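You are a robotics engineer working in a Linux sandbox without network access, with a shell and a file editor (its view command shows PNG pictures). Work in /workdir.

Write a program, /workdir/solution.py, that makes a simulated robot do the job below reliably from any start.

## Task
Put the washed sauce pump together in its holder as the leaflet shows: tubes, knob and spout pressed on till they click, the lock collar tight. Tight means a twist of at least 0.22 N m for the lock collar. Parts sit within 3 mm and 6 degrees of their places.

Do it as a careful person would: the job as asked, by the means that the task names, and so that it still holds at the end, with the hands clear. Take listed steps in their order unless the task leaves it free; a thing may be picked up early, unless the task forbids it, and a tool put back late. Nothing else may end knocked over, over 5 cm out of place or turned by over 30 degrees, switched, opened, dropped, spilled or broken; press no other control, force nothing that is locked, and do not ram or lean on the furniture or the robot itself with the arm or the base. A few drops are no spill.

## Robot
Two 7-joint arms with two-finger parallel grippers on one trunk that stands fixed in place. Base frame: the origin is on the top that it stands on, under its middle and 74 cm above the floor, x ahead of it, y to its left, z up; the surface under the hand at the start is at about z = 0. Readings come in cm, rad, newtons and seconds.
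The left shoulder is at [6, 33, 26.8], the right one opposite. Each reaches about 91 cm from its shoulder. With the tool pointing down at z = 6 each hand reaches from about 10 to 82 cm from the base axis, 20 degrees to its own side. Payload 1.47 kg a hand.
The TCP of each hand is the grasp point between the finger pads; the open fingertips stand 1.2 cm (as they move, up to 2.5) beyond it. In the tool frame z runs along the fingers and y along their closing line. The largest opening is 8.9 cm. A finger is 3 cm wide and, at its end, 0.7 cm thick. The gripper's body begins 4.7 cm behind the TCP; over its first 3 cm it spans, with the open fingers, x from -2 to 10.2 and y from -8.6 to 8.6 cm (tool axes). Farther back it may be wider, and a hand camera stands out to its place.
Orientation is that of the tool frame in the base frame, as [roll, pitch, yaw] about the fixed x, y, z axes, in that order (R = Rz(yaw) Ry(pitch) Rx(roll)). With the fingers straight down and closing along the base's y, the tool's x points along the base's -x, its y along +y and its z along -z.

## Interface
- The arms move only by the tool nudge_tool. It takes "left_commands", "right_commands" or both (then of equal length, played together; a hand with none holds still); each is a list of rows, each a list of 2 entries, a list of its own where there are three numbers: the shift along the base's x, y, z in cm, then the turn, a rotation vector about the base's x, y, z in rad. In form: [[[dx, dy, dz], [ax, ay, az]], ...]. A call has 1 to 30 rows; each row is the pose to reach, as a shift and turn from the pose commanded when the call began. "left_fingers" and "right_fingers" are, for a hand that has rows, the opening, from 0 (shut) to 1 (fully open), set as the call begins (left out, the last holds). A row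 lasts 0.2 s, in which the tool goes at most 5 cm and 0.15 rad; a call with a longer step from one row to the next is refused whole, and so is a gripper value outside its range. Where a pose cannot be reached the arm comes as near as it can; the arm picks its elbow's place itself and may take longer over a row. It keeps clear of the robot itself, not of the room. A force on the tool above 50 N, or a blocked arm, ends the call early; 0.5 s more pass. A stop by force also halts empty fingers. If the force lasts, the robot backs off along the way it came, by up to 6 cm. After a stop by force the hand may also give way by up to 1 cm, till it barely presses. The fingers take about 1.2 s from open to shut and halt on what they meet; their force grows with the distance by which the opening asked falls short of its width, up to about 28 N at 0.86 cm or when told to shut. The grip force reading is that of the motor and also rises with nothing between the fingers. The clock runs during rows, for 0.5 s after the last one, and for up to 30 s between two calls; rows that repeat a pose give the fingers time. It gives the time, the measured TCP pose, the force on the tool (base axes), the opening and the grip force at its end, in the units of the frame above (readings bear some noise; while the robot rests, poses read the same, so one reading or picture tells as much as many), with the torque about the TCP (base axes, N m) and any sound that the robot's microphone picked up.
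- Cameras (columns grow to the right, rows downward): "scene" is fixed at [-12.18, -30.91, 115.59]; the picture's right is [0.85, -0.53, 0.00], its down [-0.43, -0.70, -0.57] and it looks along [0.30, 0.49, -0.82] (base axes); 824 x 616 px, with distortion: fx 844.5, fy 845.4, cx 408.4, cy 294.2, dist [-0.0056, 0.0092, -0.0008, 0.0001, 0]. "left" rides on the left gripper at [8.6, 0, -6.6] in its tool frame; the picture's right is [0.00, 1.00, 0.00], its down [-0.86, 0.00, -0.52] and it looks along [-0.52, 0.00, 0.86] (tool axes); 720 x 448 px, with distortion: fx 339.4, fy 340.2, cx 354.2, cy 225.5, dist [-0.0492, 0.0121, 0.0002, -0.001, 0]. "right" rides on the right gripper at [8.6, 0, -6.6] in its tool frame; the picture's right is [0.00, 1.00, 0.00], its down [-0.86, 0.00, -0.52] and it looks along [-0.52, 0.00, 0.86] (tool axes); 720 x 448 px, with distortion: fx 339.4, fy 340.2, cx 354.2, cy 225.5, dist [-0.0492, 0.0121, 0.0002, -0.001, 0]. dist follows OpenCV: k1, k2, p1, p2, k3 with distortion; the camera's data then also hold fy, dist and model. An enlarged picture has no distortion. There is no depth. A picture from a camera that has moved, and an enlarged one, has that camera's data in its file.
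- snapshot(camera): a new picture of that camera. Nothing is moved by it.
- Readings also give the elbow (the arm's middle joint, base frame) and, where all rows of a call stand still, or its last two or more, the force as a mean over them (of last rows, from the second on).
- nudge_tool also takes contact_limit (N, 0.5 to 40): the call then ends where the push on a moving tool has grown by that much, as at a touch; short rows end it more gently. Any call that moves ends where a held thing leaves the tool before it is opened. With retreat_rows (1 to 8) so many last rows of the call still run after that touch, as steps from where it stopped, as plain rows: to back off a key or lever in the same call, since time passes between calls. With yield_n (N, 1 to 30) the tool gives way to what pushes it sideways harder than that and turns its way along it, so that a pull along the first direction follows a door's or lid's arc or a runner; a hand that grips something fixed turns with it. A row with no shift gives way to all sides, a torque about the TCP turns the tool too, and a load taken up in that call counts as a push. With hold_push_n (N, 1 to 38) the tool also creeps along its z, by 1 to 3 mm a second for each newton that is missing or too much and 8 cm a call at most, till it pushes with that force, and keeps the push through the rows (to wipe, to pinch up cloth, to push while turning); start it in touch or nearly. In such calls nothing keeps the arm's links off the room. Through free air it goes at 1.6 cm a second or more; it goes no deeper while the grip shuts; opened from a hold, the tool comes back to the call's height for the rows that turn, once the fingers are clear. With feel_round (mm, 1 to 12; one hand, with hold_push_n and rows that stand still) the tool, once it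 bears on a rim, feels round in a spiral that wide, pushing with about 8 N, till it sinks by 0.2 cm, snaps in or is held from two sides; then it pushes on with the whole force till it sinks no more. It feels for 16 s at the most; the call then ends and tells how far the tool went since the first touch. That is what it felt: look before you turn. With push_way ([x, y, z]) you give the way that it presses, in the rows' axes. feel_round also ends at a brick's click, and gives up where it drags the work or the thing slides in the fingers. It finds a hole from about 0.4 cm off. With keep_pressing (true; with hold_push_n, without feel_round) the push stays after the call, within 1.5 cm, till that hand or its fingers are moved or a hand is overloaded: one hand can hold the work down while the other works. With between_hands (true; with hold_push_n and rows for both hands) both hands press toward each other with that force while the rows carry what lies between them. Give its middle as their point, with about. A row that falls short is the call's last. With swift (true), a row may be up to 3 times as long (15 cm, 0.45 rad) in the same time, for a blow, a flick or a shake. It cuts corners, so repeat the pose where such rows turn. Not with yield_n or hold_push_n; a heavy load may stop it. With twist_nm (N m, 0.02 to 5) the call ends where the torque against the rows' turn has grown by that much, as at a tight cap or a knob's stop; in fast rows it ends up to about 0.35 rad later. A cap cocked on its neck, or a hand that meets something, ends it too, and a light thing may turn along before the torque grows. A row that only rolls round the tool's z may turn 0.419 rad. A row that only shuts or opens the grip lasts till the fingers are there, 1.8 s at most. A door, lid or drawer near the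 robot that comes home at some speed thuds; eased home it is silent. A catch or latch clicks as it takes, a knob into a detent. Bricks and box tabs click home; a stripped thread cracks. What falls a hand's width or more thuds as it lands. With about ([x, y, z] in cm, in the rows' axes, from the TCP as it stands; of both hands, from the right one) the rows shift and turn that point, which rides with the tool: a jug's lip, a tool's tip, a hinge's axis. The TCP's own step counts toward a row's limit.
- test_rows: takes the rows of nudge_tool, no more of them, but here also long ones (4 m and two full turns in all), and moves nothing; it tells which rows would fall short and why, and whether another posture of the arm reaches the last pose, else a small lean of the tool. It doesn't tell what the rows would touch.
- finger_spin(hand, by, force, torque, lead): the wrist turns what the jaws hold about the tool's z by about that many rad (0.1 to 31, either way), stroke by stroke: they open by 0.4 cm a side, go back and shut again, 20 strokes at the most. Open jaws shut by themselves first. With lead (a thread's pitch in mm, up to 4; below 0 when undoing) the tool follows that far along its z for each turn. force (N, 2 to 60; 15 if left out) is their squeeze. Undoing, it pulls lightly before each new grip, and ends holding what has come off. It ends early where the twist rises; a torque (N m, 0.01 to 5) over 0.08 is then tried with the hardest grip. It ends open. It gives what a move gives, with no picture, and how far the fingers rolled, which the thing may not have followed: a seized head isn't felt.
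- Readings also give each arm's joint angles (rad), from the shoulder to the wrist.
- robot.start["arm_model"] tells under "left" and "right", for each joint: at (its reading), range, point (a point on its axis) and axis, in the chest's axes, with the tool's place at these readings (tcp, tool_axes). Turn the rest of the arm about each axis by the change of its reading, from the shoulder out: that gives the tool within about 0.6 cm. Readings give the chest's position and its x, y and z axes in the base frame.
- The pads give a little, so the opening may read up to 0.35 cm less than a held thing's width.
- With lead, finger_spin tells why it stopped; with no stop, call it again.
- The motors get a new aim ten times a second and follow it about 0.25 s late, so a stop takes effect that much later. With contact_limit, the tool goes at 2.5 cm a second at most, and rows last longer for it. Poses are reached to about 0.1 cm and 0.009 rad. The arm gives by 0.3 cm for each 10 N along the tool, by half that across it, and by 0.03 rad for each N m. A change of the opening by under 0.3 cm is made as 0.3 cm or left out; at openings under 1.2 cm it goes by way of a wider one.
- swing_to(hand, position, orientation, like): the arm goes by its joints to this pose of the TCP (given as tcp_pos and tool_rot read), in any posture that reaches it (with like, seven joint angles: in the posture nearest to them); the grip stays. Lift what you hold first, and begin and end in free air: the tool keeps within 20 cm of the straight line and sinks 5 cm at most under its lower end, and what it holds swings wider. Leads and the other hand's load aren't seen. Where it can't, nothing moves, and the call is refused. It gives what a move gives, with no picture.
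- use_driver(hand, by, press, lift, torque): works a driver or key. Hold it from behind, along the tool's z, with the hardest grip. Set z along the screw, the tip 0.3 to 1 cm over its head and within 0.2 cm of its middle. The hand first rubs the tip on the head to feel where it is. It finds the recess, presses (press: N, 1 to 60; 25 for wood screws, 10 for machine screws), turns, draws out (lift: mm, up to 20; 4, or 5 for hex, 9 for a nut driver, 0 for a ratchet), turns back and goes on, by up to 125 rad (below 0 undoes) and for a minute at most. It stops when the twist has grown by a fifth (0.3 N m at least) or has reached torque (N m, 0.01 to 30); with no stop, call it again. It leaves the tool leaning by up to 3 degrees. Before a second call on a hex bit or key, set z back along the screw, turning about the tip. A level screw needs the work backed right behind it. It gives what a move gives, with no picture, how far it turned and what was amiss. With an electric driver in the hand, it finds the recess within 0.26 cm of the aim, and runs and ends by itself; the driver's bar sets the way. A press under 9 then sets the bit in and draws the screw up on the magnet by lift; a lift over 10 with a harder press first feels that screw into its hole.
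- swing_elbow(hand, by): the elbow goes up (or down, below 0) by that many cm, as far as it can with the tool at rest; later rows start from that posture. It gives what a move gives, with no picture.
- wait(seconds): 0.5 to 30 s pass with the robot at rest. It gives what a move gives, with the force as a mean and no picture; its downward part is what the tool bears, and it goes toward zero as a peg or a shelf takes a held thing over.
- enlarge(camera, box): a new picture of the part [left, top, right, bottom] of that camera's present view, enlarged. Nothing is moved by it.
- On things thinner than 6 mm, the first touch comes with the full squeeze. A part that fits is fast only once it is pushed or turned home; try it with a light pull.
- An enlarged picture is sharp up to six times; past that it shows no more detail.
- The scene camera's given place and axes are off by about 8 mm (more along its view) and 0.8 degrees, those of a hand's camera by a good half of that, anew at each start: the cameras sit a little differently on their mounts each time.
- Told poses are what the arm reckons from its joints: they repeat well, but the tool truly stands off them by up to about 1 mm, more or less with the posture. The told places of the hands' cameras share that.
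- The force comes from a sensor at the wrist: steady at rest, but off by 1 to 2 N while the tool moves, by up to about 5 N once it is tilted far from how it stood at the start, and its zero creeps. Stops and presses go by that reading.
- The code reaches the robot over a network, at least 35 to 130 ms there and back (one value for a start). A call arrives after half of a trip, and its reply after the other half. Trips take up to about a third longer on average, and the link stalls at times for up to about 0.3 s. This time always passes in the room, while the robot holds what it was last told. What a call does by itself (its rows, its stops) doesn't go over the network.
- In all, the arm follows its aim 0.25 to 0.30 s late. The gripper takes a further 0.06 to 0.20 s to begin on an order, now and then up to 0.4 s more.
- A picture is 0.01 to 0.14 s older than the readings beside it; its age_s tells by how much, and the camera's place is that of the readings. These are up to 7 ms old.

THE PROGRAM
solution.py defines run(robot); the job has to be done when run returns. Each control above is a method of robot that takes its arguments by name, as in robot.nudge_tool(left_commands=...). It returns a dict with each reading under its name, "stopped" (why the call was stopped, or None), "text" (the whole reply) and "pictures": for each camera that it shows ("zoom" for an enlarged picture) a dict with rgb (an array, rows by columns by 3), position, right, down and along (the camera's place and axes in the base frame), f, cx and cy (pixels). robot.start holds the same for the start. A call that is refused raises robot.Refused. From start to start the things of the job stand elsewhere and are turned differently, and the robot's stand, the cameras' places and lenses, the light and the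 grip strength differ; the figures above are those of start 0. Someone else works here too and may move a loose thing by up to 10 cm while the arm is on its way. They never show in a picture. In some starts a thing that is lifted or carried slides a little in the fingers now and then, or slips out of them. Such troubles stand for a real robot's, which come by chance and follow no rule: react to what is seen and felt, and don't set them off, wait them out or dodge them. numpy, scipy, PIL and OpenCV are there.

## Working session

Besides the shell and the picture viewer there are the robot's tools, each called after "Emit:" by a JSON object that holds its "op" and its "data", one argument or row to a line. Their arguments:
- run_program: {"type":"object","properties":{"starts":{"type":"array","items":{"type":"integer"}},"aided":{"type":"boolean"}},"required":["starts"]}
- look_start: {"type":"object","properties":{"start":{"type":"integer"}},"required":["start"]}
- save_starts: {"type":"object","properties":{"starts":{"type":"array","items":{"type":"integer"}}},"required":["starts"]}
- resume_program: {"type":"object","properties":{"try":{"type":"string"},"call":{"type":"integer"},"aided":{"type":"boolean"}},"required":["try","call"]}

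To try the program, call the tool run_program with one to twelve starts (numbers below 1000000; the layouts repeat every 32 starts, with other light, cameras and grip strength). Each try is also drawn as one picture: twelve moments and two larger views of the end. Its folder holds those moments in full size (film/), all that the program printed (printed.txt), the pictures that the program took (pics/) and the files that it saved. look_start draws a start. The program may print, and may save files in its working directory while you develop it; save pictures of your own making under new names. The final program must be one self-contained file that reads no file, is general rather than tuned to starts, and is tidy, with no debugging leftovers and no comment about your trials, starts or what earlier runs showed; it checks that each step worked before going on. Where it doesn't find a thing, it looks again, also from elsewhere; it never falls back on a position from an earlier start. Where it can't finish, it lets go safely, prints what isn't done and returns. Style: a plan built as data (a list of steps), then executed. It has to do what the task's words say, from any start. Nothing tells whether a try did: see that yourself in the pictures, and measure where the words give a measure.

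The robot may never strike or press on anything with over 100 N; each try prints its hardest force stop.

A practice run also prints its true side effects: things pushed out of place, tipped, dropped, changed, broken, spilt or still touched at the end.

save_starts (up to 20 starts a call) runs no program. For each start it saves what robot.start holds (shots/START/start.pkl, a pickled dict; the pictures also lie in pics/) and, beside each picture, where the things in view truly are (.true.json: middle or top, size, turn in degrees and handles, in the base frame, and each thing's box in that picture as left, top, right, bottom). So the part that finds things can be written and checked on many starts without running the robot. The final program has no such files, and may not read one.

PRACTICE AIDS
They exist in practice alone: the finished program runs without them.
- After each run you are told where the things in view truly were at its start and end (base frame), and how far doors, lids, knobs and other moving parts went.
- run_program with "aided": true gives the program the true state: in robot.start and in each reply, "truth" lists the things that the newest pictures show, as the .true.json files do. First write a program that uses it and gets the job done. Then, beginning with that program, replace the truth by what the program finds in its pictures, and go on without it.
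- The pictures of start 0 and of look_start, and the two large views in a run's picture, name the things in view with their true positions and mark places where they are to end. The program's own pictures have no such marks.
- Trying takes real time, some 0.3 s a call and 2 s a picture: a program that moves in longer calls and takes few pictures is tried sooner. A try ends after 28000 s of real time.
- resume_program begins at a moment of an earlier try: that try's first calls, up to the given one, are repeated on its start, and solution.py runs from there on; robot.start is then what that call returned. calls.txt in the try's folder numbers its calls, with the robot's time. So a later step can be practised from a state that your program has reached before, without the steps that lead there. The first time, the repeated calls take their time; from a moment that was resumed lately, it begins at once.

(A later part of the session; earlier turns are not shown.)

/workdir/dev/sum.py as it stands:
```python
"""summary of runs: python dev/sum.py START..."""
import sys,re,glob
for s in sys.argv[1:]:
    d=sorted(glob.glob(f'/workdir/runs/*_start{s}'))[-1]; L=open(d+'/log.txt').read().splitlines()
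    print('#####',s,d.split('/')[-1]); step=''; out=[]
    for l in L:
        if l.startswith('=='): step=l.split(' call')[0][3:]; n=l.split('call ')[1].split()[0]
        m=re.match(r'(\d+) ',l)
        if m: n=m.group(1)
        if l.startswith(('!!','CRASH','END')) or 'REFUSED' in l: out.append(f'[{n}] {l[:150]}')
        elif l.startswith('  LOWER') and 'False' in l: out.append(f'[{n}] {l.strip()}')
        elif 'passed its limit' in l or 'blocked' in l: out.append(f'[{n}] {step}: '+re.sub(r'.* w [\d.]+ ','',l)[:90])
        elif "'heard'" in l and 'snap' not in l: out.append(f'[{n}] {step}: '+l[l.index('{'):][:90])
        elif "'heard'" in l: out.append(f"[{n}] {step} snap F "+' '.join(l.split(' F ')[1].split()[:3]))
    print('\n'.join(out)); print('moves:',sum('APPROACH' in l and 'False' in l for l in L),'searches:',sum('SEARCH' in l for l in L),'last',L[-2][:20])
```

```bash
cd /workdir; python dev/sum.py 164 165 166; d=runs/019_start165; grep -E "^==|SEARCH|APPROACH|shown|!!|fit " $d/log.txt | cut -c1-170 | head -90
```

```text
##### 164 019_start164
[316] press_on barrel snap F 1.0 0.2 18.6
[363] press_on tube snap F 2.5 3.0 22.1
[402] LOWER spring False height 8.27 held [30.25 38.6 ] trim [ 0.01 -0.02  0.  ]
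[439] LOWER spring False height 6.98 held [30.2  39.25] trim [-0.04  0.72  0.  ]
[453] LOWER spring False height 8.02 held [30.2  38.33] trim [0.06 0.16 0.  ]
[467] LOWER spring False height 8.03 held [30.15 38.12] trim [ 0.07 -0.15  0.  ]
[480] LOWER spring False height 8.01 held [30.29 38.1 ] trim [ 0.17 -0.04  0.  ]
[494] LOWER spring False height 7.93 held [30.21 38.18] trim [-0.11  0.01  0.  ]
[508] LOWER spring False height 7.77 held [30.18 38.53] trim [0.04 0.23 0.  ]
[522] LOWER spring False height 7.87 held [30.28 37.93] trim [-0.02 -0.2   0.  ]
[523] !! drop_in spring: it would not go on
[537] !! drop_in spring: the spring is not where it was
[687] LOWER cover False height 1.99 held [30.15 36.54] trim [-0.04  0.08  0.  ]
[721] LOWER cover False height 2.01 held [30.13 36.55] trim [-0.05 -0.    0.  ]
[752] LOWER cover False height 2.01 held [30.12 36.56] trim [-0.05  0.18  0.  ]
[764] LOWER cover False height 4.05 held [30.16 36.43] trim [-0.02  0.02  0.  ]
[776] LOWER cover False height 4.07 held [30.33 36.54] trim [ 0.04 -0.01  0.  ]
[806] LOWER cover False height 2.00 held [30.06 36.68] trim [-0.18  0.11  0.  ]
[968] LOWER ring 1 False height 5.44 held [30.26 38.53] trim [ 0.02 -0.02  0.  ]
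[1142] press_on knob snap F -0.7 1.9 22.9
[1194] press_on spout snap F 0.0 3.8 24.9
[1201] !! the pump is put together
[1201] END cpu 88
moves: 10 searches: 13 last !! the pump is put t
##### 165 019_start165
[239] !! lay_ready cover: the cover could not be laid ready
[252] !! lay_ready barrel: no grasp was found for the ring
[264] !! lay_ready barrel: no grasp was found for the ring
[276] !! lay_ready barrel: no grasp was found for the ring
[288] !! lay_ready barrel: no grasp was found for the ring
[300] !! lay_ready barrel: no grasp was found for the ring
[312] !! lay_ready barrel: no grasp was found for the ring
[324] !! lay_ready barrel: no grasp was found for the ring
[336] !! lay_ready barrel: no grasp was found for the ring
[338] !! not done: barrel, tube, spring, plunger, cover, collar, ring 1, ring 2, knob, spout
[338] END cpu 261
moves: 86 searches: 11 last !! not done: barrel,
##### 166 019_start166
[150] !! lay_ready barrel: the fingers did not shut on the barrel
[219] !! lay_ready barrel: the fingers did not shut on the barrel
[288] !! lay_ready barrel: the fingers did not shut on the barrel
[358] !! lay_ready barrel: the fingers did not shut on the barrel
[451] !! lay_ready plunger: the plunger left the fingers
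[512] !! lay_ready plunger: no grasp was found for the plunger
[512] !! lay_ready plunger: no grasp was found for the plunger
[512] !! lay_ready plunger: no grasp was found for the plunger
[512] !! lay_ready plunger: no grasp was found for the plunger
[512] !! lay_ready plunger: no grasp was found for the plunger
[512] !! lay_ready plunger: no grasp was found for the plunger
[512] !! lay_ready plunger: no grasp was found for the plunger
[513] !! not done: barrel, tube, spring, plunger, cover, collar, ring 1, ring 2, knob, spout
[513] END cpu 92
moves: 14 searches: 16 last !! not done: barrel,
== survey the table call 0 cpu 1
  SEARCH cover 0.79 [46.4   6.2   1.57] lean 0.7 err [-0.   -0.1  -0.03] tilt 0
  SEARCH knob 0.77 [ 25.66 -13.56   1.45] lean 0.0 err [ 0.06 -0.06 -0.05] tilt 0
  SEARCH spout 0.69 [ 36.37 -18.9    1.55] lean 0.0 err [-0.03 -0.1  -0.05] tilt 0
  SEARCH plunger 0.57 [32.17 19.03  5.8 ] lean 0.0 err [-0.03 -0.07  0.  ] tilt 0
  SEARCH barrel 0.61 [16.15 22.79  2.05] lean 87.0 err [ 0.05 -0.11 -0.05] tilt 87
  SEARCH ring 0.75 [ 45.78 -11.68   0.6 ] lean 0.0 err [-0.02 -0.08  0.  ] tilt 0
  SEARCH ring 0.73 [ 13.31 -27.38   0.6 ] lean 0.0 err [ 0.01 -0.08  0.  ] tilt 0
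  SEARCH ball 0.86 [57.49 28.49  0.65] lean 0.0 err [-0.01 -0.11 -0.05] tilt 0
  SEARCH ball 0.83 [11.52 -4.32  0.65] lean 0.0 err [ 0.02 -0.12 -0.05] tilt 0
  SEARCH collar 0.68 [ 14.04 -10.01   0.85] lean 0.0 err [ 0.04 -0.11 -0.05] tilt 0
  SEARCH spring 0.67 [36.65 10.    1.2 ] lean 90.0 err [-0.05 -0.1  -0.  ] tilt 90
== clear_foot the foot call 65 cpu 43
== drop_in ball 1 call 65 cpu 43
  APPROACH ball True w 1.3 open 3.3 tilt 30
  fit ball q 0.81 moved [-0.07 -0.1  -0.06] [ 0.1 -0.  -0. ] at [57.42 28.4   0.59] lean 0.1 err [-0.08 -0.2  -0.11] tilt 0
  fit ball q 0.80 moved [0.05 0.07 0.  ] [ 0.  0. -0.] at [57.47 28.46  0.65] lean 0.0 err [-0.03 -0.14 -0.05] tilt 0
  shown ball 0.81 sight 1.00 views 1
  fit ball q 0.76 moved [-0.01  0.11 -0.06] [0.1 0.3 0.6] at [57.46 28.38  0.61] lean 30.0 err [-0.04 -0.22 -0.09] tilt 0
  fit ball q 0.78 moved [ 0.    0.01 -0.  ] [ 0.  -0.   0.1] at [29.85  3.38  7.72] lean 0.3 err [-0.15 -0.02 -0.08] tilt 30
  fit foot q 0.83 moved [-0.1   0.01 -0.  ] [-0.1  0.  -0. ] at [29.9   1.41  2.25] lean 0.1 err [-0.1  -0.09 -0.05] tilt 0
  fit ball q 0.66 moved [-0.02 -0.17 -0.  ] [ 0. -0. -0.] at [29.89  3.24  3.3 ] lean 0.0 err [-0.11 -0.16 -0.  ] tilt 63
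  shown ball 0.68 sight 0.50 views 1
== drop_in ball 2 call 90 cpu 45
  APPROACH ball True w 1.3 open 3.3 tilt 30
  fit ball q 0.81 moved [-0.18  0.01 -0.07] [-0.  -0.1  0. ] at [11.34 -4.31  0.58] lean 0.1 err [-0.16 -0.11 -0.12] tilt 0
  fit ball q 0.79 moved [ 0.07 -0.05  0.  ] [ 0.  0. -0.] at [11.41 -4.36  0.65] lean 0.0 err [-0.09 -0.16 -0.05] tilt 0
  shown ball 0.72 sight 1.00 views 1
  fit ball q 0.74 moved [ 0.07  0.03 -0.03] [ 0.3 -0.1  0.5] at [11.29 -4.54  0.63] lean 29.8 err [-0.11 -0.14 -0.07] tilt 11
  fit ball q 0.73 moved [ 0.    0.01 -0.01] [ 0.  -0.   0.1] at [29.73 -1.61  7.71] lean 0.2 err [-0.07 -0.11  0.01] tilt 32
  fit foot q 0.78 moved [-0.   -0.01 -0.  ] [-0.  0. -0.] at [29.9   1.39  2.25] lean 0.0 err [-0.1  -0.11 -0.05] tilt 0
  fit ball q 0.71 moved [-0.11 -0.11 -0.  ] [ 0. -0.  0.] at [29.78 -1.71  3.3 ] lean 0.0 err [-0.12 -0.11 -0.  ] tilt 95
  shown ball 0.68 sight 0.50 views 1
== lay_ready cover call 118 cpu 46
  APPROACH cover False w 5.6 open 6.3 tilt 1
  fit cover q 0.90 moved [-0.07  0.05 -0.05] [-0.  -0.6 -0. ] at [46.32  6.24  1.52] lean 0.1 err [-0.08 -0.06 -0.08] tilt 0
  fit cover q 0.47 moved [0.12 0.19 0.  ] [-0.   0.  -0.1] at [46.44  6.43  1.2 ] lean 0.0 err [ 0.04  0.13 -0.4 ] tilt 0
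  shown cover 0.82 sight 0.64 views 1
  fit cover q 0.87 moved [-0.1   0.12  0.05] [-0.1  0.2 -0.8] at [42.05 35.13  1.86] lean 0.2 err [-0.15 -0.17 -0.14] tilt 1
  fit cover q 0.94 moved [-0.05 -0.26 -0.09] [ 0.  -0.1  0.3] at [42.24 34.97  0.31] lean 0.1 err [-0.16 -0.13 -0.09] tilt 0
  fit cover q 0.87 moved [ 0.05 -0.    0.  ] [ 0. -0.  0.] at [42.29 34.96  0.4 ] lean 0.0 err [-0.11 -0.14  0.  ] tilt 0
  shown cover 0.87 sight 0.65 views 1
  APPROACH cover False w 5.6 open 7.6 tilt 0
  fit cover q 0.94 moved [ 0.01  0.   -0.01] [ 0.  -0.1 -0. ] at [42.25 34.97  0.3 ] lean 0.2 err [-0.15 -0.13 -0.1 ] tilt 0
  fit cover q 0.84 moved [ 0.06 -0.01  0.  ] [ 0. -0. -0.] at [42.31 34.96  0.4 ] lean 0.0 err [-0.09 -0.14  0.  ] tilt 0
  shown cover 0.85 sight 0.65 views 1
  fit cover q 0.90 moved [0.14 0.03 0.03] [ 0.   0.4 -0.1] at [40.02 35.9   1.92] lean 0.5 err [-0.18 -0.2  -0.08] tilt 0
  fit cover q 0.92 moved [-0.13 -0.23 -0.1 ] [ 0.  -0.3 -0.1] at [39.99 35.75  0.3 ] lean 0.3 err [-0.11 -0.15 -0.1 ] tilt 0
  fit cover q 0.83 moved [ 0.06 -0.02  0.  ] [-0.  -0.  -0.1] at [40.05 35.72  0.4 ] lean 0.0 err [-0.05 -0.18  0.  ] tilt 0
  shown cover 0.88 sight 0.65 views 1
  APPROACH cover False w 5.6 open 7.6 tilt 0
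  fit cover q 0.93 moved [-0.01 -0.01  0.01] [-0.  0.  0.] at [39.99 35.74  0.3 ] lean 0.3 err [-0.11 -0.16 -0.1 ] tilt 0
  fit cover q 0.85 moved [ 0.06 -0.02  0.  ] [ 0. -0. -0.] at [40.04 35.72  0.4 ] lean 0.0 err [-0.06 -0.18  0.  ] tilt 0
  shown cover 0.88 sight 0.65 views 1
  fit cover q 0.89 moved [0.03 0.07 0.06] [ 0.1  0.4 -0.1] at [40.13 36.33  1.96] lean 0.1 err [-0.17 -0.17 -0.14] tilt 0
  fit cover q 0.93 moved [-0.19 -0.15 -0.11] [ 0.  -0.3  0.1] at [40.12 36.23  0.29] lean 0.3 err [-0.08 -0.17 -0.11] tilt 0
  fit cover q 0.82 moved [ 0.07 -0.01  0.  ] [ 0. -0. -0.] at [40.18 36.22  0.4 ] lean 0.0 err [-0.02 -0.18  0.  ] tilt 0
  shown cover 0.89 sight 0.65 views 1
  APPROACH cover False w 5.6 open 7.6 tilt 0
  fit cover q 0.93 moved [-0.   -0.02  0.01] [0. 0. 0.] at [40.11 36.21  0.3 ] lean 0.2 err [-0.09 -0.19 -0.1 ] tilt 0
  fit cover q 0.84 moved [ 0.06 -0.01  0.  ] [-0. -0. -0.] at [40.17 36.2   0.4 ] lean 0.0 err [-0.03 -0.2   0.  ] tilt 0
  shown cover 0.85 sight 0.65 views 1
  fit cover q 0.89 moved [0.12 0.06 0.03] [ 0.1  0.4 -0.1] at [40.78 36.04  1.92] lean 0.0 err [-0.12 -0.16 -0.08] tilt 0
  fit cover q 0.93 moved [-0.06 -0.23 -0.12] [ 0.  -0.3  0. ] at [40.72 36.    0.28] lean 0.3 err [-0.08 -0.2  -0.12] tilt 0
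  fit cover q 0.81 moved [ 0.07 -0.01  0.  ] [-0.  -0.  -0.1] at [40.79 35.99  0.4 ] lean 0.0 err [-0.01 -0.21  0.  ] tilt 0
  shown cover 0.85 sight 0.65 views 1
  APPROACH cover False w 5.6 open 7.6 tilt 0
  fit cover q 0.93 moved [-0.01 -0.01  0.01] [0.1 0.  0. ] at [40.71 35.99  0.29] lean 0.3 err [-0.09 -0.21 -0.11] tilt 0
  fit cover q 0.83 moved [ 0.06 -0.01  0.  ] [-0.  0. -0.] at [40.78 35.98  0.4 ] lean 0.0 err [-0.02 -0.22  0.  ] tilt 0
  shown cover 0.85 sight 0.65 views 1
  fit cover q 0.89 moved [0.12 0.04 0.07] [ 0.2  0.4 -0.1] at [45.65 36.04  1.96] lean 0.1 err [-0.15 -0.16 -0.04] tilt 0
  fit cover q 0.93 moved [-0.22 -0.21 -0.1 ] [-0.1 -0.3  0.2] at [45.53 36.    0.3 ] lean 0.3 err [-0.07 -0.2  -0.1 ] tilt 0
  fit cover q 0.84 moved [ 0.06 -0.02  0.  ] [ 0. -0. -0.] at [45.59 35.98  0.4 ] lean 0.0 err [-0.01 -0.22  0.  ] tilt 0
  shown cover 0.88 sight 0.65 views 1
  APPROACH cover False w 5.6 open 7.6 tilt 0
  fit cover q 0.90 moved [ 0.02 -0.    0.04] [ 0.1  0.1 -0. ] at [45.56 36.    0.34] lean 0.3 err [-0.04 -0.2  -0.06] tilt 0
  fit cover q 0.85 moved [ 0.03 -0.01  0.  ] [-0.  0.  0.] at [45.59 35.99  0.4 ] lean 0.0 err [-0.01 -0.21  0.  ] tilt 0
  shown cover 0.79 sight 0.65 views 1
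  fit cover q 0.89 moved [-0.07 -0.06 -0.04] [-0.2 -0.  -0. ] at [42.98 36.26  1.87] lean 0.1 err [-0.02 -0.04 -0.03] tilt 0
  fit cover q 0.93 moved [ 0.08  0.01 -0.08] [ 0.   0.1 -0.1] at [43.12 36.35  0.32] lean 0.1 err [ 0.02 -0.05 -0.08] tilt 0
  fit cover q 0.88 moved [-0.05  0.    0.  ] [-0. -0.  0.] at [43.07 36.35  0.4 ] lean 0.0 err [-0.03 -0.05  0.  ] tilt 0
  shown cover 0.80 sight 0.64 views 1
!! lay_ready cover: the cover could not be laid ready
== lay_ready cover call 239 cpu 57
== lay_ready barrel call 239 cpu 57
  APPROACH barrel False None
  APPROACH plunger False None
  APPROACH spring False None
  APPROACH tube False None
  APPROACH cover False None
```

View /workdir/runs/019_start165/film.png

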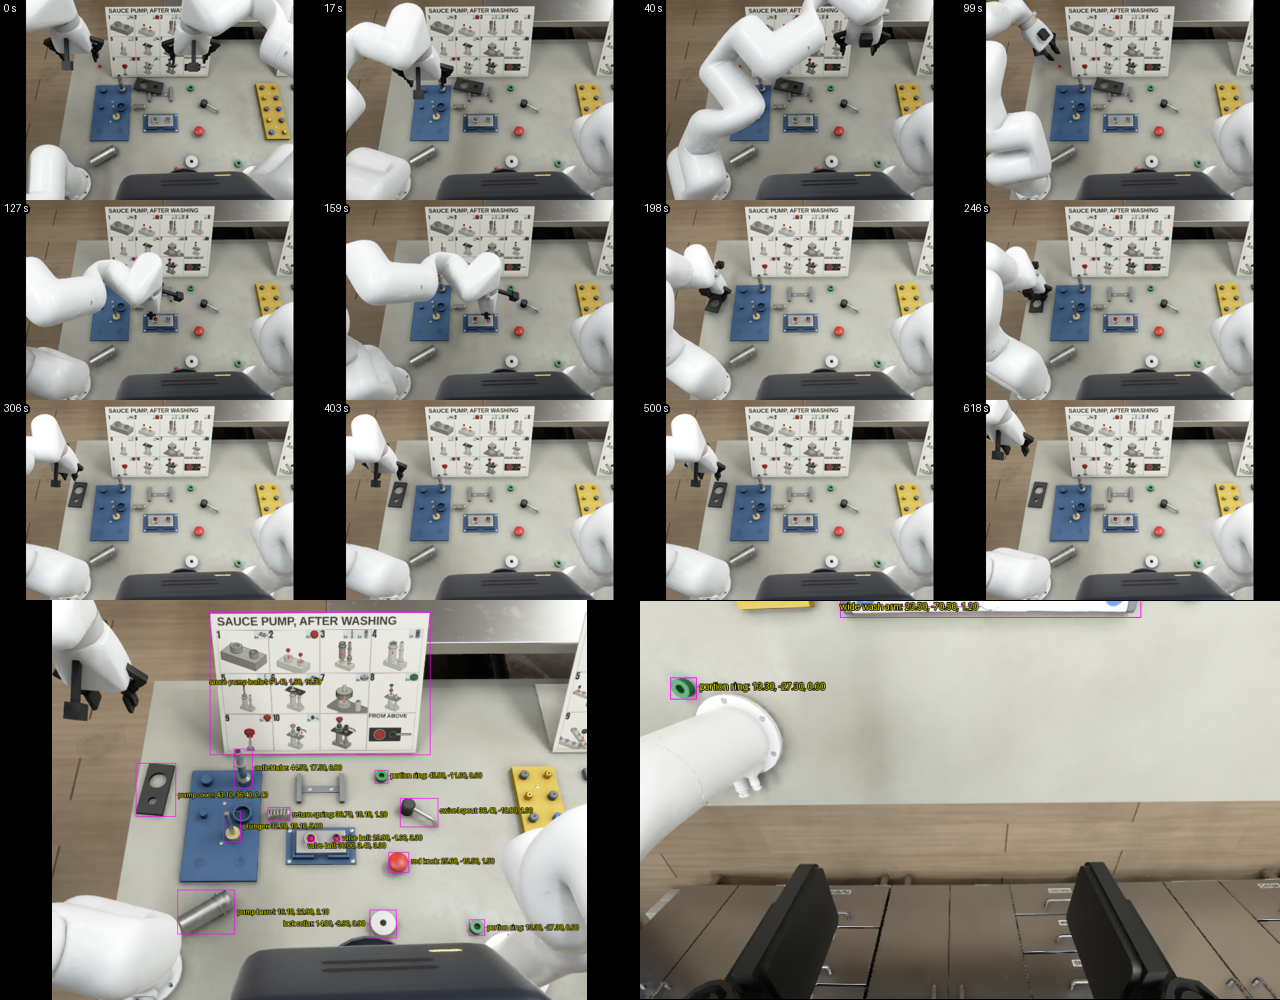

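```bash
cd /workdir && d=runs/019_start165; awk '/^22[5-9] /{p=1} p' $d/log.txt | sed 's/ nul / /; s/  */ /g' | cut -c1-260 | head -48
```

```text
225 enlarge camera=left box=[99, 38, 560, 325]
 fit cover q 0.90 moved [ 0.02 -0. 0.04] [ 0.1 0.1 -0. ] at [45.56 36. 0.34] lean 0.3 err [-0.04 -0.2 -0.06] tilt 0
 fit cover q 0.85 moved [ 0.03 -0.01 0. ] [-0. 0. 0.] at [45.59 35.99 0.4 ] lean 0.0 err [-0.01 -0.21 0. ] tilt 0
 shown cover 0.79 sight 0.65 views 1
226 t279 2 limit=4 p 44.46 36.27 4.94 r 3.136 0.003 -0.223 F -0.3 0.0 0.6 M 0.01 -0.03 0.01 w 7.57 
227 t281 7 limit=4 p 44.45 36.26 2.48 r 3.136 0.002 -0.223 F 0.4 -0.4 0.6 M 0.06 0.05 0.01 w 7.57 
228 t282 1 fingers=0.52 p 44.47 36.27 2.5 r 3.138 0.002 -0.223 F 0.2 -0.1 1.6 M 0.02 -0.1 0.03 w 5.59 
229 t283 1 p 44.38 36.21 4.91 r 3.136 0.003 -0.223 F 0.0 0.0 0.1 M 0.01 0.02 0.0 w 5.59 
231 t290 28 p 44.21 36.2 4.02 r 3.14 0.002 3.045 F 0.0 -0.1 0.3 M 0.0 0.01 0.01 w 5.59 
233 enlarge camera=left box=[0, 47, 644, 447]
 fit cover q 0.89 moved [-0.07 -0.06 -0.04] [-0.2 -0. -0. ] at [42.98 36.26 1.87] lean 0.1 err [-0.02 -0.04 -0.03] tilt 0
234 t292 1 p 44.33 36.28 3.75 r 3.129 0.002 3.046 F 0.0 0.0 0.1 M 0.01 0.0 0.01 w 5.59 
235 t294 10 limit=2.5 p 44.31 36.28 2.5 r 3.131 0.002 3.046 F -0.4 0.1 0.9 M -0.02 -0.09 0.01 w 5.59 row 8: touch 
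236 t295 1 fingers=0.81 p 44.31 36.28 2.49 r 3.131 0.002 3.046 F -0.3 -0.1 0.7 M 0.02 -0.04 0.01 w 7.12 
237 t296 3 p 44.27 36.27 9.02 r 3.131 0.003 3.046 F 0.2 -0.1 0.6 M 0.02 0.03 0.0 w 7.12 
239 enlarge camera=left box=[94, 34, 559, 323]
 fit cover q 0.93 moved [ 0.08 0.01 -0.08] [ 0. 0.1 -0.1] at [43.12 36.35 0.32] lean 0.1 err [ 0.02 -0.05 -0.08] tilt 0
 fit cover q 0.88 moved [-0.05 0. 0. ] [-0. -0. 0.] at [43.07 36.35 0.4 ] lean 0.0 err [-0.03 -0.05 0. ] tilt 0
 shown cover 0.80 sight 0.64 views 1
!! lay_ready cover: the cover could not be laid ready
== lay_ready cover call 239 cpu 57
== lay_ready barrel call 239 cpu 57
240 t299 2 p 44.2 36.22 14.55 r 3.129 0.003 3.046 F 0.3 0.0 0.9 M -0.01 0.05 0.0 w 7.12 
241 t301 1 fingers=0.63 p 44.22 36.22 14.5 r 3.129 0.003 3.046 F 0.0 0.1 0.5 M 0.0 0.0 0.0 w 5.64 
 APPROACH barrel False None
242 t306 1 fingers=0.34 p 44.22 36.22 14.49 r 3.129 0.003 3.046 F 0.1 -0.3 0.7 M 0.04 0.02 0.0 w 3.04 
 APPROACH plunger False None
243 t312 1 fingers=0.48 p 44.22 36.22 14.49 r 3.129 0.003 3.046 F 0.0 -0.1 0.5 M 0.01 0.01 0.0 w 4.32 
244 t313 1 fingers=0.36 p 44.22 36.22 14.48 r 3.129 0.003 3.046 F 0.0 -0.1 0.8 M 0.01 0.01 0.0 w 3.25 
245 t315 1 fingers=0.42 p 44.22 36.22 14.48 r 3.129 0.003 3.046 F -0.1 -0.1 0.7 M 0.02 -0.01 0.0 w 3.72 
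246 t316 1 fingers=0.51 p 44.22 36.22 14.47 r 3.129 0.003 3.046 F -0.1 0.1 0.7 M -0.02 -0.01 0.01 w 4.52 
 APPROACH spring False None
247 t319 1 fingers=0.4 p 44.21 36.22 14.47 r 3.129 0.003 3.046 F -0.1 -0.1 0.7 M 0.01 -0.01 0.01 w 3.64 
 APPROACH tube False None
248 t323 1 fingers=0.85 p 44.21 36.22 14.47 r 3.129 0.003 3.046 F 0.0 -0.2 0.6 M 0.02 0.0 0.01 w 7.64 
 APPROACH cover False None
249 t326 1 fingers=0.52 p 44.21 36.22 14.46 r 3.129 0.003 3.046 F 0.2 0.1 0.4 M -0.01 0.02 0.01 w 4.63 
 APPROACH ring False None
 APPROACH spout False None
250 t332 1 fingers=0.65 p 44.21 36.22 14.46 r 3.129 0.003 3.046 F 0.0 0.1 0.9 M -0.02 0.0 0.0 w 5.85 
 APPROACH knob False None
251 t336 1 fingers=0.75 p 44.21 36.23 14.45 r 3.129 0.003 3.046 F 0.0 -0.1 0.7 M 0.03 0.0 0.01 w 6.71 
 APPROACH collar False None
252 t339 1 fingers=0.52 p 44.21 36.23 14.55 r 3.129 0.003 3.046 F 0.0 -0.3 0.6 M 0.06 0.01 0.01 w 4.63 
 APPROACH ring False None
!! lay_ready barrel: no grasp was found for the ring
== lay_ready barrel call 252 cpu 84
253 t342 1 fingers=0.63 p 44.21 36.23 14.54 r 3.129 0.003 3.046 F 0.2 -0.3 0.5 M 0.06 0.04 0.01 w 5.64 
```

```bash
cd /workdir && d=runs/019_start166; awk '/^== lay_ready barrel/{p=1} p' $d/log.txt | sed 's/ nul / /; s/  */ /g' | cut -c1-200 | head -20; echo ...; grep -E "SEARCH|APPROACH" $d/log.txt | cut -c1-120 | tail -22;  awk '/^== lay_ready plunger/{p=1} p' $d/log.txt | sed 's/ nul / /; s/  */ /g' | cut -c1-200 | head -28
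```

```text
== lay_ready barrel call 135 cpu 47
136 t187 2 p 25.62 0.35 14.53 r 3.138 -0.014 -3.101 F 0.1 0.0 0.0 M -0.02 0.01 0.0 w 7.25 
137 t188 1 fingers=0.63 p 25.62 0.35 14.51 r 3.137 -0.016 -3.101 F 0.1 0.1 -0.2 M -0.02 0.03 0.01 w 5.66 
138 test left left hand would fall short: row 17, 18, 19, 20, 21, 22, 23, 24, 25, 26, 27 (row 17: joint 2, 7 at its end (1 is at the shoulder); short by 1.3 cm and 2.304 rad; another posture of the ar
140 t190 7 p 25.68 0.35 29.98 r 3.138 -0.001 -3.094 F 0.1 0.2 -0.3 M -0.02 0.04 0.01 w 5.66 
141 t194 swl 0 p 33.09 61.37 30.01 r 3.141 0.004 1.593 F 0.2 0.2 0.1 M -0.03 0.04 0.0 w 5.66 
143 t197 9 p 33.12 61.36 10.28 r -3.14 0.735 1.592 F -0.2 0.2 -0.3 M -0.04 0.02 0.05 w 5.66 
 APPROACH barrel False w 3.6 open 5.6 tilt 42
145 enlarge camera=left box=[229, 106, 493, 270]
 fit barrel q 0.85 moved [ 0.02 -0.26 0.01] [0.3 0. 0.1] at [33.3 53.5 2.86] lean 86.7 err [ 0.1 -0.2 -0.04] tilt 87
 fit barrel q 0.82 moved [ 0.01 -0.07 0. ] [-0. 0. 0.] at [33.31 53.43 2.85] lean 87.0 err [ 0.11 -0.27 -0.05] tilt 87
 shown barrel 0.67 sight 0.48 views 1
146 t200 2 limit=4 p 33.19 58.36 7.32 r -3.14 0.733 1.592 F -0.2 0.4 -0.1 M -0.03 0.01 0.05 w 5.66 
147 t202 7 limit=4 p 33.19 58.32 4.83 r -3.14 0.733 1.592 F 0.2 0.4 -0.2 M -0.05 0.06 -0.01 w 5.66 
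148 t204 1 fingers=0.29 p 33.18 58.37 4.9 r -3.138 0.733 1.595 F -0.7 1.0 2.1 M -0.08 0.06 0.0 w 4.13 
149 t205 1 fingers=0.63 p 33.17 58.35 4.78 r -3.138 0.733 1.595 F -0.1 0.3 -0.3 M -0.05 0.03 0.03 w 5.58 
150 t206 1 p 33.16 58.28 7.8 r -3.138 0.733 1.595 F -0.2 0.6 -0.5 M -0.11 0.01 0.04 w 5.58 
!! lay_ready barrel: the fingers did not shut on the barrel
== lay_ready barrel call 150 cpu 48
151 t208 7 p 33.17 58.29 29.58 r -3.14 0.729 1.595 F 0.0 0.2 -0.3 M -0.06 0.04 0.02 w 5.58 
...
  SEARCH spring 0.71 [16.06 60.91  2.25] lean 0.0 err [ 0.06 -0.09 -0.05] tilt 0
  APPROACH ball True w 1.3 open 3.1 tilt 0
  APPROACH ball True w 1.3 open 3.3 tilt 30
  APPROACH cover False w 5.6 open 7.6 tilt 7
  APPROACH barrel False w 3.6 open 5.6 tilt 42
  SEARCH barrel 0.53 [33.38 53.69  2.86] lean 87.0 err [-0.02  0.09 -0.04] tilt 87
  APPROACH barrel False w 3.6 open 5.6 tilt 42
  SEARCH barrel 0.55 [33.46 53.69  2.86] lean 87.0 err [ 0.06  0.09 -0.04] tilt 87
  APPROACH barrel False w 3.6 open 5.6 tilt 42
  SEARCH barrel 0.55 [33.49 53.7   2.86] lean 87.0 err [-0.01  0.1  -0.04] tilt 87
  APPROACH barrel False w 3.6 open 5.6 tilt 42
  SEARCH barrel 0.55 [33.54 53.69  2.85] lean 87.0 err [ 0.04  0.09 -0.05] tilt 87
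  APPROACH barrel False w 3.6 open 5.6 tilt 27
  APPROACH plunger False w 1.0 open 3.0 tilt 30
  SEARCH plunger 0.59 [27.78 31.07  3.17] lean 65.9 err [ 0.08 -0.03 -0.03] tilt 66
  APPROACH plunger False None
  APPROACH plunger False None
  APPROACH plunger False None
  APPROACH plunger False None
  APPROACH plunger False None
  APPROACH plunger False None
  APPROACH plunger False None
== lay_ready plunger call 437 cpu 79
438 t552 1 fingers=0.34 p 20.89 69.4 15.01 r 3.115 -1.04 -0.676 F -0.7 0.2 -0.4 M -0.01 -0.05 0.09 w 3.04 
440 t555 11 p 20.88 69.41 29.99 r -3.137 0.004 -0.689 F 0.0 0.1 0.1 M -0.01 0.0 0.01 w 3.04 
441 t558 swl 0 p 34.55 38.13 30.0 r -3.14 0.0 0.262 F 0.1 -0.1 0.2 M 0.02 0.03 0.0 w 3.04 
443 t561 9 p 19.72 35.47 14.54 r -3.142 0.524 0.262 F 0.2 -0.1 0.3 M 0.03 0.03 -0.01 w 3.04 
 APPROACH plunger False w 1.0 open 3.0 tilt 30
445 enlarge camera=left box=[169, 47, 551, 284]
 fit plunger q 0.86 moved [-0.15 -0.08 -0.06] [ 0.2 -0.7 -0. ] at [17.06 34.71 4.94] lean 0.7 err [-0.04 -0.09 -0.06] tilt 0
 fit plunger q 0.85 moved [0.08 0.02 0. ] [-0. -0. -0.] at [17.14 34.74 5. ] lean 0.0 err [ 0.04 -0.06 0. ] tilt 0
 shown plunger 0.73 sight 0.81 views 1
446 t564 2 limit=4 p 17.76 34.89 11.17 r -3.141 0.522 0.262 F 0.5 0.0 0.2 M 0.0 0.06 0.01 w 3.04 
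447 t566 7 limit=4 p 17.76 34.88 8.64 r -3.142 0.524 0.262 F 0.5 -0.1 0.5 M 0.02 0.05 -0.01 w 3.04 
448 t568 1 fingers=0.0 p 17.75 34.87 8.62 r -3.142 0.524 0.262 F 0.2 0.2 0.3 M -0.02 0.04 0.01 w 1.01 
449 t569 1 p 17.7 34.92 11.15 r 3.141 0.522 0.262 F 0.1 0.1 -0.7 M -0.02 0.05 0.02 w 0.97 
451 t571 25 p 26.45 32.38 14.83 r 3.121 0.438 -0.246 F 0.1 -0.2 0.1 M 0.02 0.01 -0.02 w 0.0 row 7: the held thing left the tool 
!! lay_ready plunger: the plunger left the fingers
== lay_ready plunger call 451 cpu 85
452 t572 1 p 26.46 32.36 17.92 r 3.12 0.434 -0.246 F 0.5 0.0 0.2 M -0.01 0.08 0.0 w 0.0 
453 t573 4 p 26.39 32.37 29.52 r 3.12 0.436 -0.246 F 0.1 0.0 0.1 M -0.01 0.01 0.01 w 0.0 
454 t575 1 fingers=1.0 p 26.41 32.37 29.52 r 3.12 0.436 -0.246 F 0.1 -0.2 0.3 M 0.02 0.02 0.0 w 8.89 
456 t582 30 p 46.07 59.56 31.01 r 3.14 0.0 -3.138 F 0.0 0.0 -0.2 M 0.0 0.01 0.01 w 8.89 
457 t583 1 p 46.06 59.55 30.97 r 3.14 0.0 -3.14 F 0.0 0.2 -0.1 M -0.02 0.01 0.01 w 8.89 
459 snapshot camera=left
461 t586 9 p 26.57 53.4 30.99 r 3.14 0.002 -3.14 F 0.1 0.1 0.1 M -0.02 0.02 0.0 w 8.89 
463 snapshot camera=left
465 t589 3 p 26.6 53.41 29.97 r 3.142 0.0 -3.14 F 0.1 0.2 0.5 M -0.03 0.02 0.02 w 8.89 
466 t595 swl 0 p 34.85 30.69 29.99 r 3.138 0.0 -2.778 F 0.0 0.1 0.2 M 0.0 0.01 0.02 w 8.89 
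468 t596 3 p 34.84 30.72 30.97 r 3.138 0.0 -2.777 F -0.2 0.1 -0.1 M 0.0 -0.02 0.02 w 8.89 
```

```bash
cd /workdir && d=runs/019_start164; grep CALIB $d/log.txt; awk '/^== drop_in spring/{p=1} p' $d/log.txt | sed 's/ nul / /; s/  */ /g' | cut -c1-170 | head -88 | grep -v enlarge; cat /tmp/v1.py
```

```text
  CALIB True 12 [30.23 36.58 -0.  ] [ 0.63 -0.02 -0.89] 1
== drop_in spring call 368 cpu 61
369 t501 1 fingers=0.51 p 30.03 33.62 18.66 r -3.134 0.003 -1.571 F 0.7 -0.3 -0.5 M 0.04 0.11 -0.01 w 4.49 
370 test left left hand would fall short: row 13, 14, 15, 16, 17, 18, 19 (row 13: joint 2, 7 at its end (1 is at the shoulder); short by 0.4 cm and 1.309 rad; another pos
372 t503 6 p 35.02 33.71 30.08 r -3.14 0.0 -1.572 F 0.3 -0.1 -0.4 M 0.01 0.05 -0.01 w 4.49 
373 t508 swl 0 p 18.52 59.19 30.02 r 3.14 0.002 2.616 F 0.4 0.7 -0.1 M -0.09 0.07 -0.01 w 4.49 
375 t510 8 p 16.98 56.09 12.2 r 3.14 0.003 2.616 F 0.6 -0.1 -0.5 M 0.02 0.09 0.0 w 4.49 
 APPROACH spring True w 2.5 open 4.5 tilt 0
 fit spring q 0.71 moved [ 0.09 -0.04 0.05] [-0.5 -2.8 0.3] at [17.11 56.03 2.3 ] lean 2.8 err [ 0.31 0.03 -0. ] tilt 0
 fit spring q 0.66 moved [-0.08 0.04 0. ] [0. 0. 0.6] at [17.03 56.07 2.25] lean 0.0 err [ 0.23 0.07 -0.05] tilt 0
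 shown spring 0.61 sight 0.72 views 1
378 t513 2 limit=4 p 16.9 56.05 8.26 r 3.126 0.042 2.625 F -0.1 -0.2 -0.7 M 0.03 -0.01 0.0 w 4.49 
379 t515 7 limit=4 p 16.93 56.03 5.7 r 3.126 0.042 2.625 F 0.2 0.1 -0.1 M -0.02 0.04 -0.01 w 4.49 
380 t517 1 fingers=0.17 p 16.92 56.02 5.78 r 3.126 0.042 2.625 F 0.4 0.1 -0.2 M -0.01 0.05 -0.01 w 2.53 
 fit spring q 0.67 moved [-0.02 -0.01 -0. ] [0. 0. 0.] at [17.12 56.03 2.29] lean 2.8 err [ 0.32 0.03 -0.01] tilt 0
383 t519 1 p 16.92 56.0 8.26 r 3.126 0.042 2.623 F 0.4 -0.4 -0.4 M 0.04 0.07 -0.01 w 2.53 
384 test left left hand would fall short: row 13, 14, 15, 16, 17, 18, 19, 20 (row 13: joint 2, 7 at its end (1 is at the shoulder); short by 0.4 cm and 0.89 rad; another 
386 t522 10 p 18.47 59.16 33.31 r 3.14 0.002 2.627 F 0.3 -0.1 -0.5 M 0.02 0.05 -0.01 w 2.53 
387 t526 swl 0 p 34.23 39.5 33.22 r -3.14 0.0 -1.573 F 1.0 0.9 -0.7 M -0.11 0.15 0.0 w 2.53 
389 t528 6 p 30.11 38.51 21.21 r -3.142 -0.002 -1.573 F 0.0 0.0 -0.5 M 0.01 0.01 0.0 w 2.53 
 fit spring q 0.68 moved [ 0.01 -0.05 -0.07] [-1.7 -0. -0. ] at [30.25 38.36 17.71] lean 1.5 err [0.15 0.16 0.01] tilt 3
 fit barrel q 0.74 moved [-0. -0.03 -0. ] [ 0.3 -0. 0. ] at [30.14 38.55 7.55] lean 0.7 err [ 0.14 0.15 -0.05] tilt 0
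392 t530 2 p 30.04 38.47 21.15 r -3.14 0.023 -1.573 F 0.5 -0.1 -0.4 M 0.02 0.09 0.0 w 2.53 
 LINEUP spring [0. 0. 0.] held [30.08 38.51 15.34] targets [30.13 38.49] load y -0.03
393 t531 4 limit=3 p 30.06 38.47 20.19 r -3.14 0.021 -1.572 F 0.5 0.0 -0.5 M 0.01 0.08 0.01 w 2.53 
394 t533 4 limit=3 p 30.06 38.47 19.46 r -3.14 0.021 -1.572 F 0.3 -0.2 -0.3 M 0.03 0.05 0.0 w 2.53 
395 t534 3 limit=3 p 30.12 38.5 18.77 r -3.14 0.021 -1.572 F 0.3 -0.3 -0.4 M 0.04 0.05 0.0 w 2.53 
396 t535 14 limit=3 p 30.16 38.41 18.25 r -3.14 0.023 -1.572 F -0.3 0.0 0.4 M 0.06 0.01 0.0 w 2.53 row 4: touch 
397 t536 3 p 30.1 38.4 18.26 r -3.137 0.022 -1.572 F 1.5 0.6 2.4 M 0.04 0.01 0.02 w 2.53 
398 t538 3 p 30.11 38.4 18.26 r -3.138 0.021 -1.572 F -0.2 0.2 5.1 M -0.03 0.07 0.0 w 2.53 
399 t539 3 p 30.19 38.49 18.21 r -3.14 0.021 -1.574 F -2.1 1.0 7.1 M -0.07 0.1 -0.03 w 2.53 
400 t540 3 p 30.17 38.49 18.2 r -3.135 0.021 -1.573 F -1.0 1.1 8.2 M -0.06 0.06 -0.01 w 2.53 
401 t541 3 p 30.15 38.48 18.19 r -3.131 0.021 -1.572 F -0.3 1.5 9.2 M -0.08 -0.03 0.01 w 2.53 
402 t542 3 p 30.15 38.56 18.18 r -3.129 0.023 -1.573 F -0.6 2.0 10.7 M -0.02 0.01 0.01 w 2.53 
 LOWER spring False height 8.27 held [30.25 38.6 ] trim [ 0.01 -0.02 0. ]
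403 t544 3 p 30.12 38.43 21.31 r 3.136 0.028 -1.572 F 0.3 0.1 -0.3 M -0.01 0.05 -0.01 w 2.53 
 fit spring q 0.63 moved [ 0.01 -0.06 -0.07] [-1.3 0. -0. ] at [30.23 38.33 17.69] lean 1.2 err [ 0.13 0.13 -0.11] tilt 5
 fit barrel q 0.72 moved [-0. -0.05 -0. ] [ 0.4 -0.2 0. ] at [30.13 38.5 7.54] lean 1.2 err [ 0.23 0.1 -0.06] tilt 1
406 t546 2 p 30.0 38.39 21.16 r 3.14 0.047 -1.573 F 0.5 -0.2 -0.5 M 0.03 0.08 0.0 w 2.53 
 LINEUP spring [0. 0. 0.] held [30.03 38.45 15.28] targets [30.11 38.41] load y -0.04
407 t547 4 limit=3 p 30.03 38.39 20.29 r 3.138 0.047 -1.573 F 0.0 -0.2 -0.2 M 0.02 0.01 0.0 w 2.53 
408 t548 4 limit=3 p 30.07 38.32 19.51 r 3.14 0.047 -1.573 F 0.4 -0.5 -1.0 M 0.08 0.06 0.0 w 2.53 
409 t550 3 limit=3 p 30.08 38.33 18.78 r 3.14 0.047 -1.573 F 0.2 -0.3 -0.4 M 0.04 0.04 0.0 w 2.53 
410 t551 14 limit=3 p 30.13 38.35 18.2 r 3.14 0.047 -1.573 F 0.2 0.4 0.1 M -0.04 0.07 0.0 w 2.53 row 5: touch 
411 t552 3 p 30.08 38.33 18.21 r 3.14 0.047 -1.573 F 0.0 0.7 2.7 M -0.01 0.05 -0.01 w 2.53 
412 t554 3 p 30.09 38.43 18.17 r 3.138 0.045 -1.573 F -1.5 0.4 4.7 M -0.06 0.06 -0.02 w 2.53 
413 t555 3 p 30.08 38.42 18.17 r 3.14 0.047 -1.573 F -0.4 1.4 6.2 M -0.13 0.13 -0.02 w 2.53 
414 t556 3 p 30.09 38.44 18.16 r -3.142 0.047 -1.573 F -1.2 1.4 7.7 M -0.07 0.11 -0.02 w 2.53 
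415 t557 3 p 30.11 38.47 18.13 r -3.138 0.047 -1.572 F -0.7 2.0 9.0 M -0.05 0.06 -0.01 w 2.53 
416 t558 3 p 30.13 38.57 18.09 r -3.135 0.049 -1.573 F -0.3 2.0 8.7 M -0.01 -0.02 0.0 w 2.53 
417 t559 3 p 30.08 38.62 17.97 r -3.135 0.049 -1.571 F -0.4 3.4 10.5 M 0.01 -0.02 0.02 w 2.53 
418 t561 11 limit=3 p 30.04 38.68 17.96 r -3.138 0.049 -1.564 F 0.2 0.3 0.5 M 0.06 -0.01 0.0 w 2.53 row 4: touch 
419 t562 3 p 29.98 38.68 17.93 r -3.138 0.049 -1.564 F 0.6 1.2 2.1 M 0.01 -0.05 0.0 w 2.53 
420 t563 3 p 30.01 38.7 17.92 r -3.14 0.047 -1.565 F -0.6 1.1 4.8 M -0.06 0.06 -0.02 w 2.53 
421 t564 3 p 30.07 38.74 17.9 r -3.14 0.047 -1.565 F -1.3 1.5 6.4 M -0.04 0.07 -0.02 w 2.53 
422 t565 3 p 30.07 38.77 17.87 r -3.136 0.047 -1.564 F -0.6 2.3 7.8 M -0.04 0.04 -0.01 w 2.53 
423 t567 3 p 30.0 38.86 17.77 r -3.133 0.049 -1.564 F 1.2 2.2 7.9 M 0.04 0.0 0.02 w 2.53 
424 t568 3 p 30.02 38.92 17.69 r -3.134 0.049 -1.564 F 0.1 3.1 8.4 M 0.03 0.04 0.01 w 2.53 
425 t569 10 limit=3 p 30.01 38.86 17.59 r -3.142 0.058 -1.571 F 0.7 0.8 -0.6 M 0.13 0.0 0.01 w 2.53 row 4: touch 
426 t570 3 p 30.01 38.91 17.57 r 3.14 0.049 -1.571 F 0.5 1.7 1.6 M 0.11 0.02 0.01 w 2.53 
427 t572 3 p 30.0 38.87 17.55 r -3.14 0.05 -1.571 F 0.3 3.6 3.4 M 0.13 0.0 0.01 w 2.53 
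428 t573 3 p 30.04 39.0 17.33 r 3.142 0.047 -1.571 F 1.2 1.7 2.8 M 0.06 0.04 0.02 w 2.53 
429 t574 8 limit=3 p 30.05 39.0 17.3 r 3.14 0.047 -1.571 F 1.0 1.1 -0.5 M 0.01 0.01 0.01 w 2.53 row 3: touch 
430 t575 3 p 30.02 39.03 17.21 r -3.14 0.041 -1.571 F 0.3 1.2 0.0 M 0.07 0.03 0.0 w 2.53 
431 t576 3 p 30.02 39.06 17.1 r -3.14 0.041 -1.571 F 0.3 1.1 0.0 M -0.03 0.02 0.01 w 2.53 
432 t577 3 p 30.02 39.07 17.03 r -3.14 0.041 -1.571 F 0.4 0.3 0.2 M 0.05 0.05 -0.01 w 2.53 
433 t578 7 limit=3 p 30.05 39.09 17.03 r -3.14 0.041 -1.571 F 0.6 0.5 0.3 M 0.1 -0.01 0.0 w 2.53 row 3: touch 
434 t580 3 p 30.0 39.07 17.03 r -3.136 0.042 -1.571 F 1.4 0.8 2.1 M 0.09 -0.08 0.01 w 2.53 
435 t581 3 p 30.02 39.08 17.02 r -3.14 0.04 -1.571 F -0.5 0.2 4.7 M 0.03 0.01 -0.01 w 2.53 
436 t582 3 p 30.06 39.1 17.01 r -3.14 0.04 -1.572 F -0.6 0.3 6.5 M 0.06 0.09 -0.03 w 2.53 
437 t583 3 p 30.15 39.13 16.98 r -3.138 0.042 -1.573 F -1.1 0.6 8.0 M 0.09 0.06 -0.04 w 2.53 
438 t584 3 p 30.08 39.21 16.97 r -3.135 0.04 -1.57 F 0.3 0.2 9.3 M 0.05 0.01 -0.02 w 2.53 
439 t585 3 p 30.1 39.22 16.96 r -3.132 0.042 -1.573 F -0.9 1.5 13.2 M 0.1 0.06 -0.05 w 2.53 
 LOWER spring False height 6.98 held [30.2 39.25] trim [-0.04 0.72 0. ]
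440 t587 3 p 30.1 38.4 21.37 r 3.135 0.046 -1.573 F -0.3 -0.1 -0.4 M 0.02 -0.04 -0.01 w 2.53 
 fit spring q 0.59 moved [-0.01 -0. -0.01] [-0.5 -0. 0. ] at [30.2 38.36 17.71] lean 0.7 err [ 0.2 0.46 -0.29] tilt 20
 fit barrel q 0.61 moved [-0.04 -0.13 -0. ] [ 0.8 -0.4 -0. ] at [30.09 38.37 7.54] lean 2.0 err [ 0.19 0.17 -0.06] tilt 3
443 t589 2 p 29.93 38.15 21.13 r -3.141 0.056 -1.571 F 0.2 0.1 -0.5 M -0.02 0.04 0.0 w 2.53 
 LINEUP spring [-0. 0.1 0. ] held [29.96 38.24 15.24] targets [30.03 38.31] load y -0.03
444 t590 4 limit=3 p 29.97 38.14 20.29 r 3.14 0.056 -1.571 F 0.4 -0.2 -0.4 M 0.03 0.07 0.0 w 2.53 
445 t592 4 limit=3 p 29.98 38.15 19.48 r -3.141 0.056 -1.571 F 0.3 -0.2 -0.6 M 0.03 0.05 0.0 w 2.53 
446 t593 3 limit=3 p 29.98 38.26 18.75 r 3.14 0.056 -1.571 F 0.6 -0.1 -0.3 M 0.02 0.1 0.0 w 2.53 
447 t594 14 limit=3 p 30.09 38.19 18.13 r -3.141 0.056 -1.571 F 0.3 -0.3 -0.2 M 0.04 0.05 0.01 w 2.53 row 5: touch 
448 t596 3 p 30.01 38.18 18.07 r -3.141 0.058 -1.571 F 0.4 0.1 -0.2 M 0.07 -0.01 0.0 w 2.53 
exec(open('/workdir/dev/vis.py').read()); from rec import *
R=Run(sys.argv[1],S); ims=[]
for n in map(int,sys.argv[2:]):
    B,v,tr=R.at(n); sc=B.scene; th=[p for k,p in sc.parts.items() if k in sc.built]+([B.arm.held] if B.arm.load else [])
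    ims.append(cv2.resize(overlay(v,th,sc.fixtures()),(720,448)))
cv2.imwrite('/tmp/v.png',montage(ims,2,labels=sys.argv[2:]))
```

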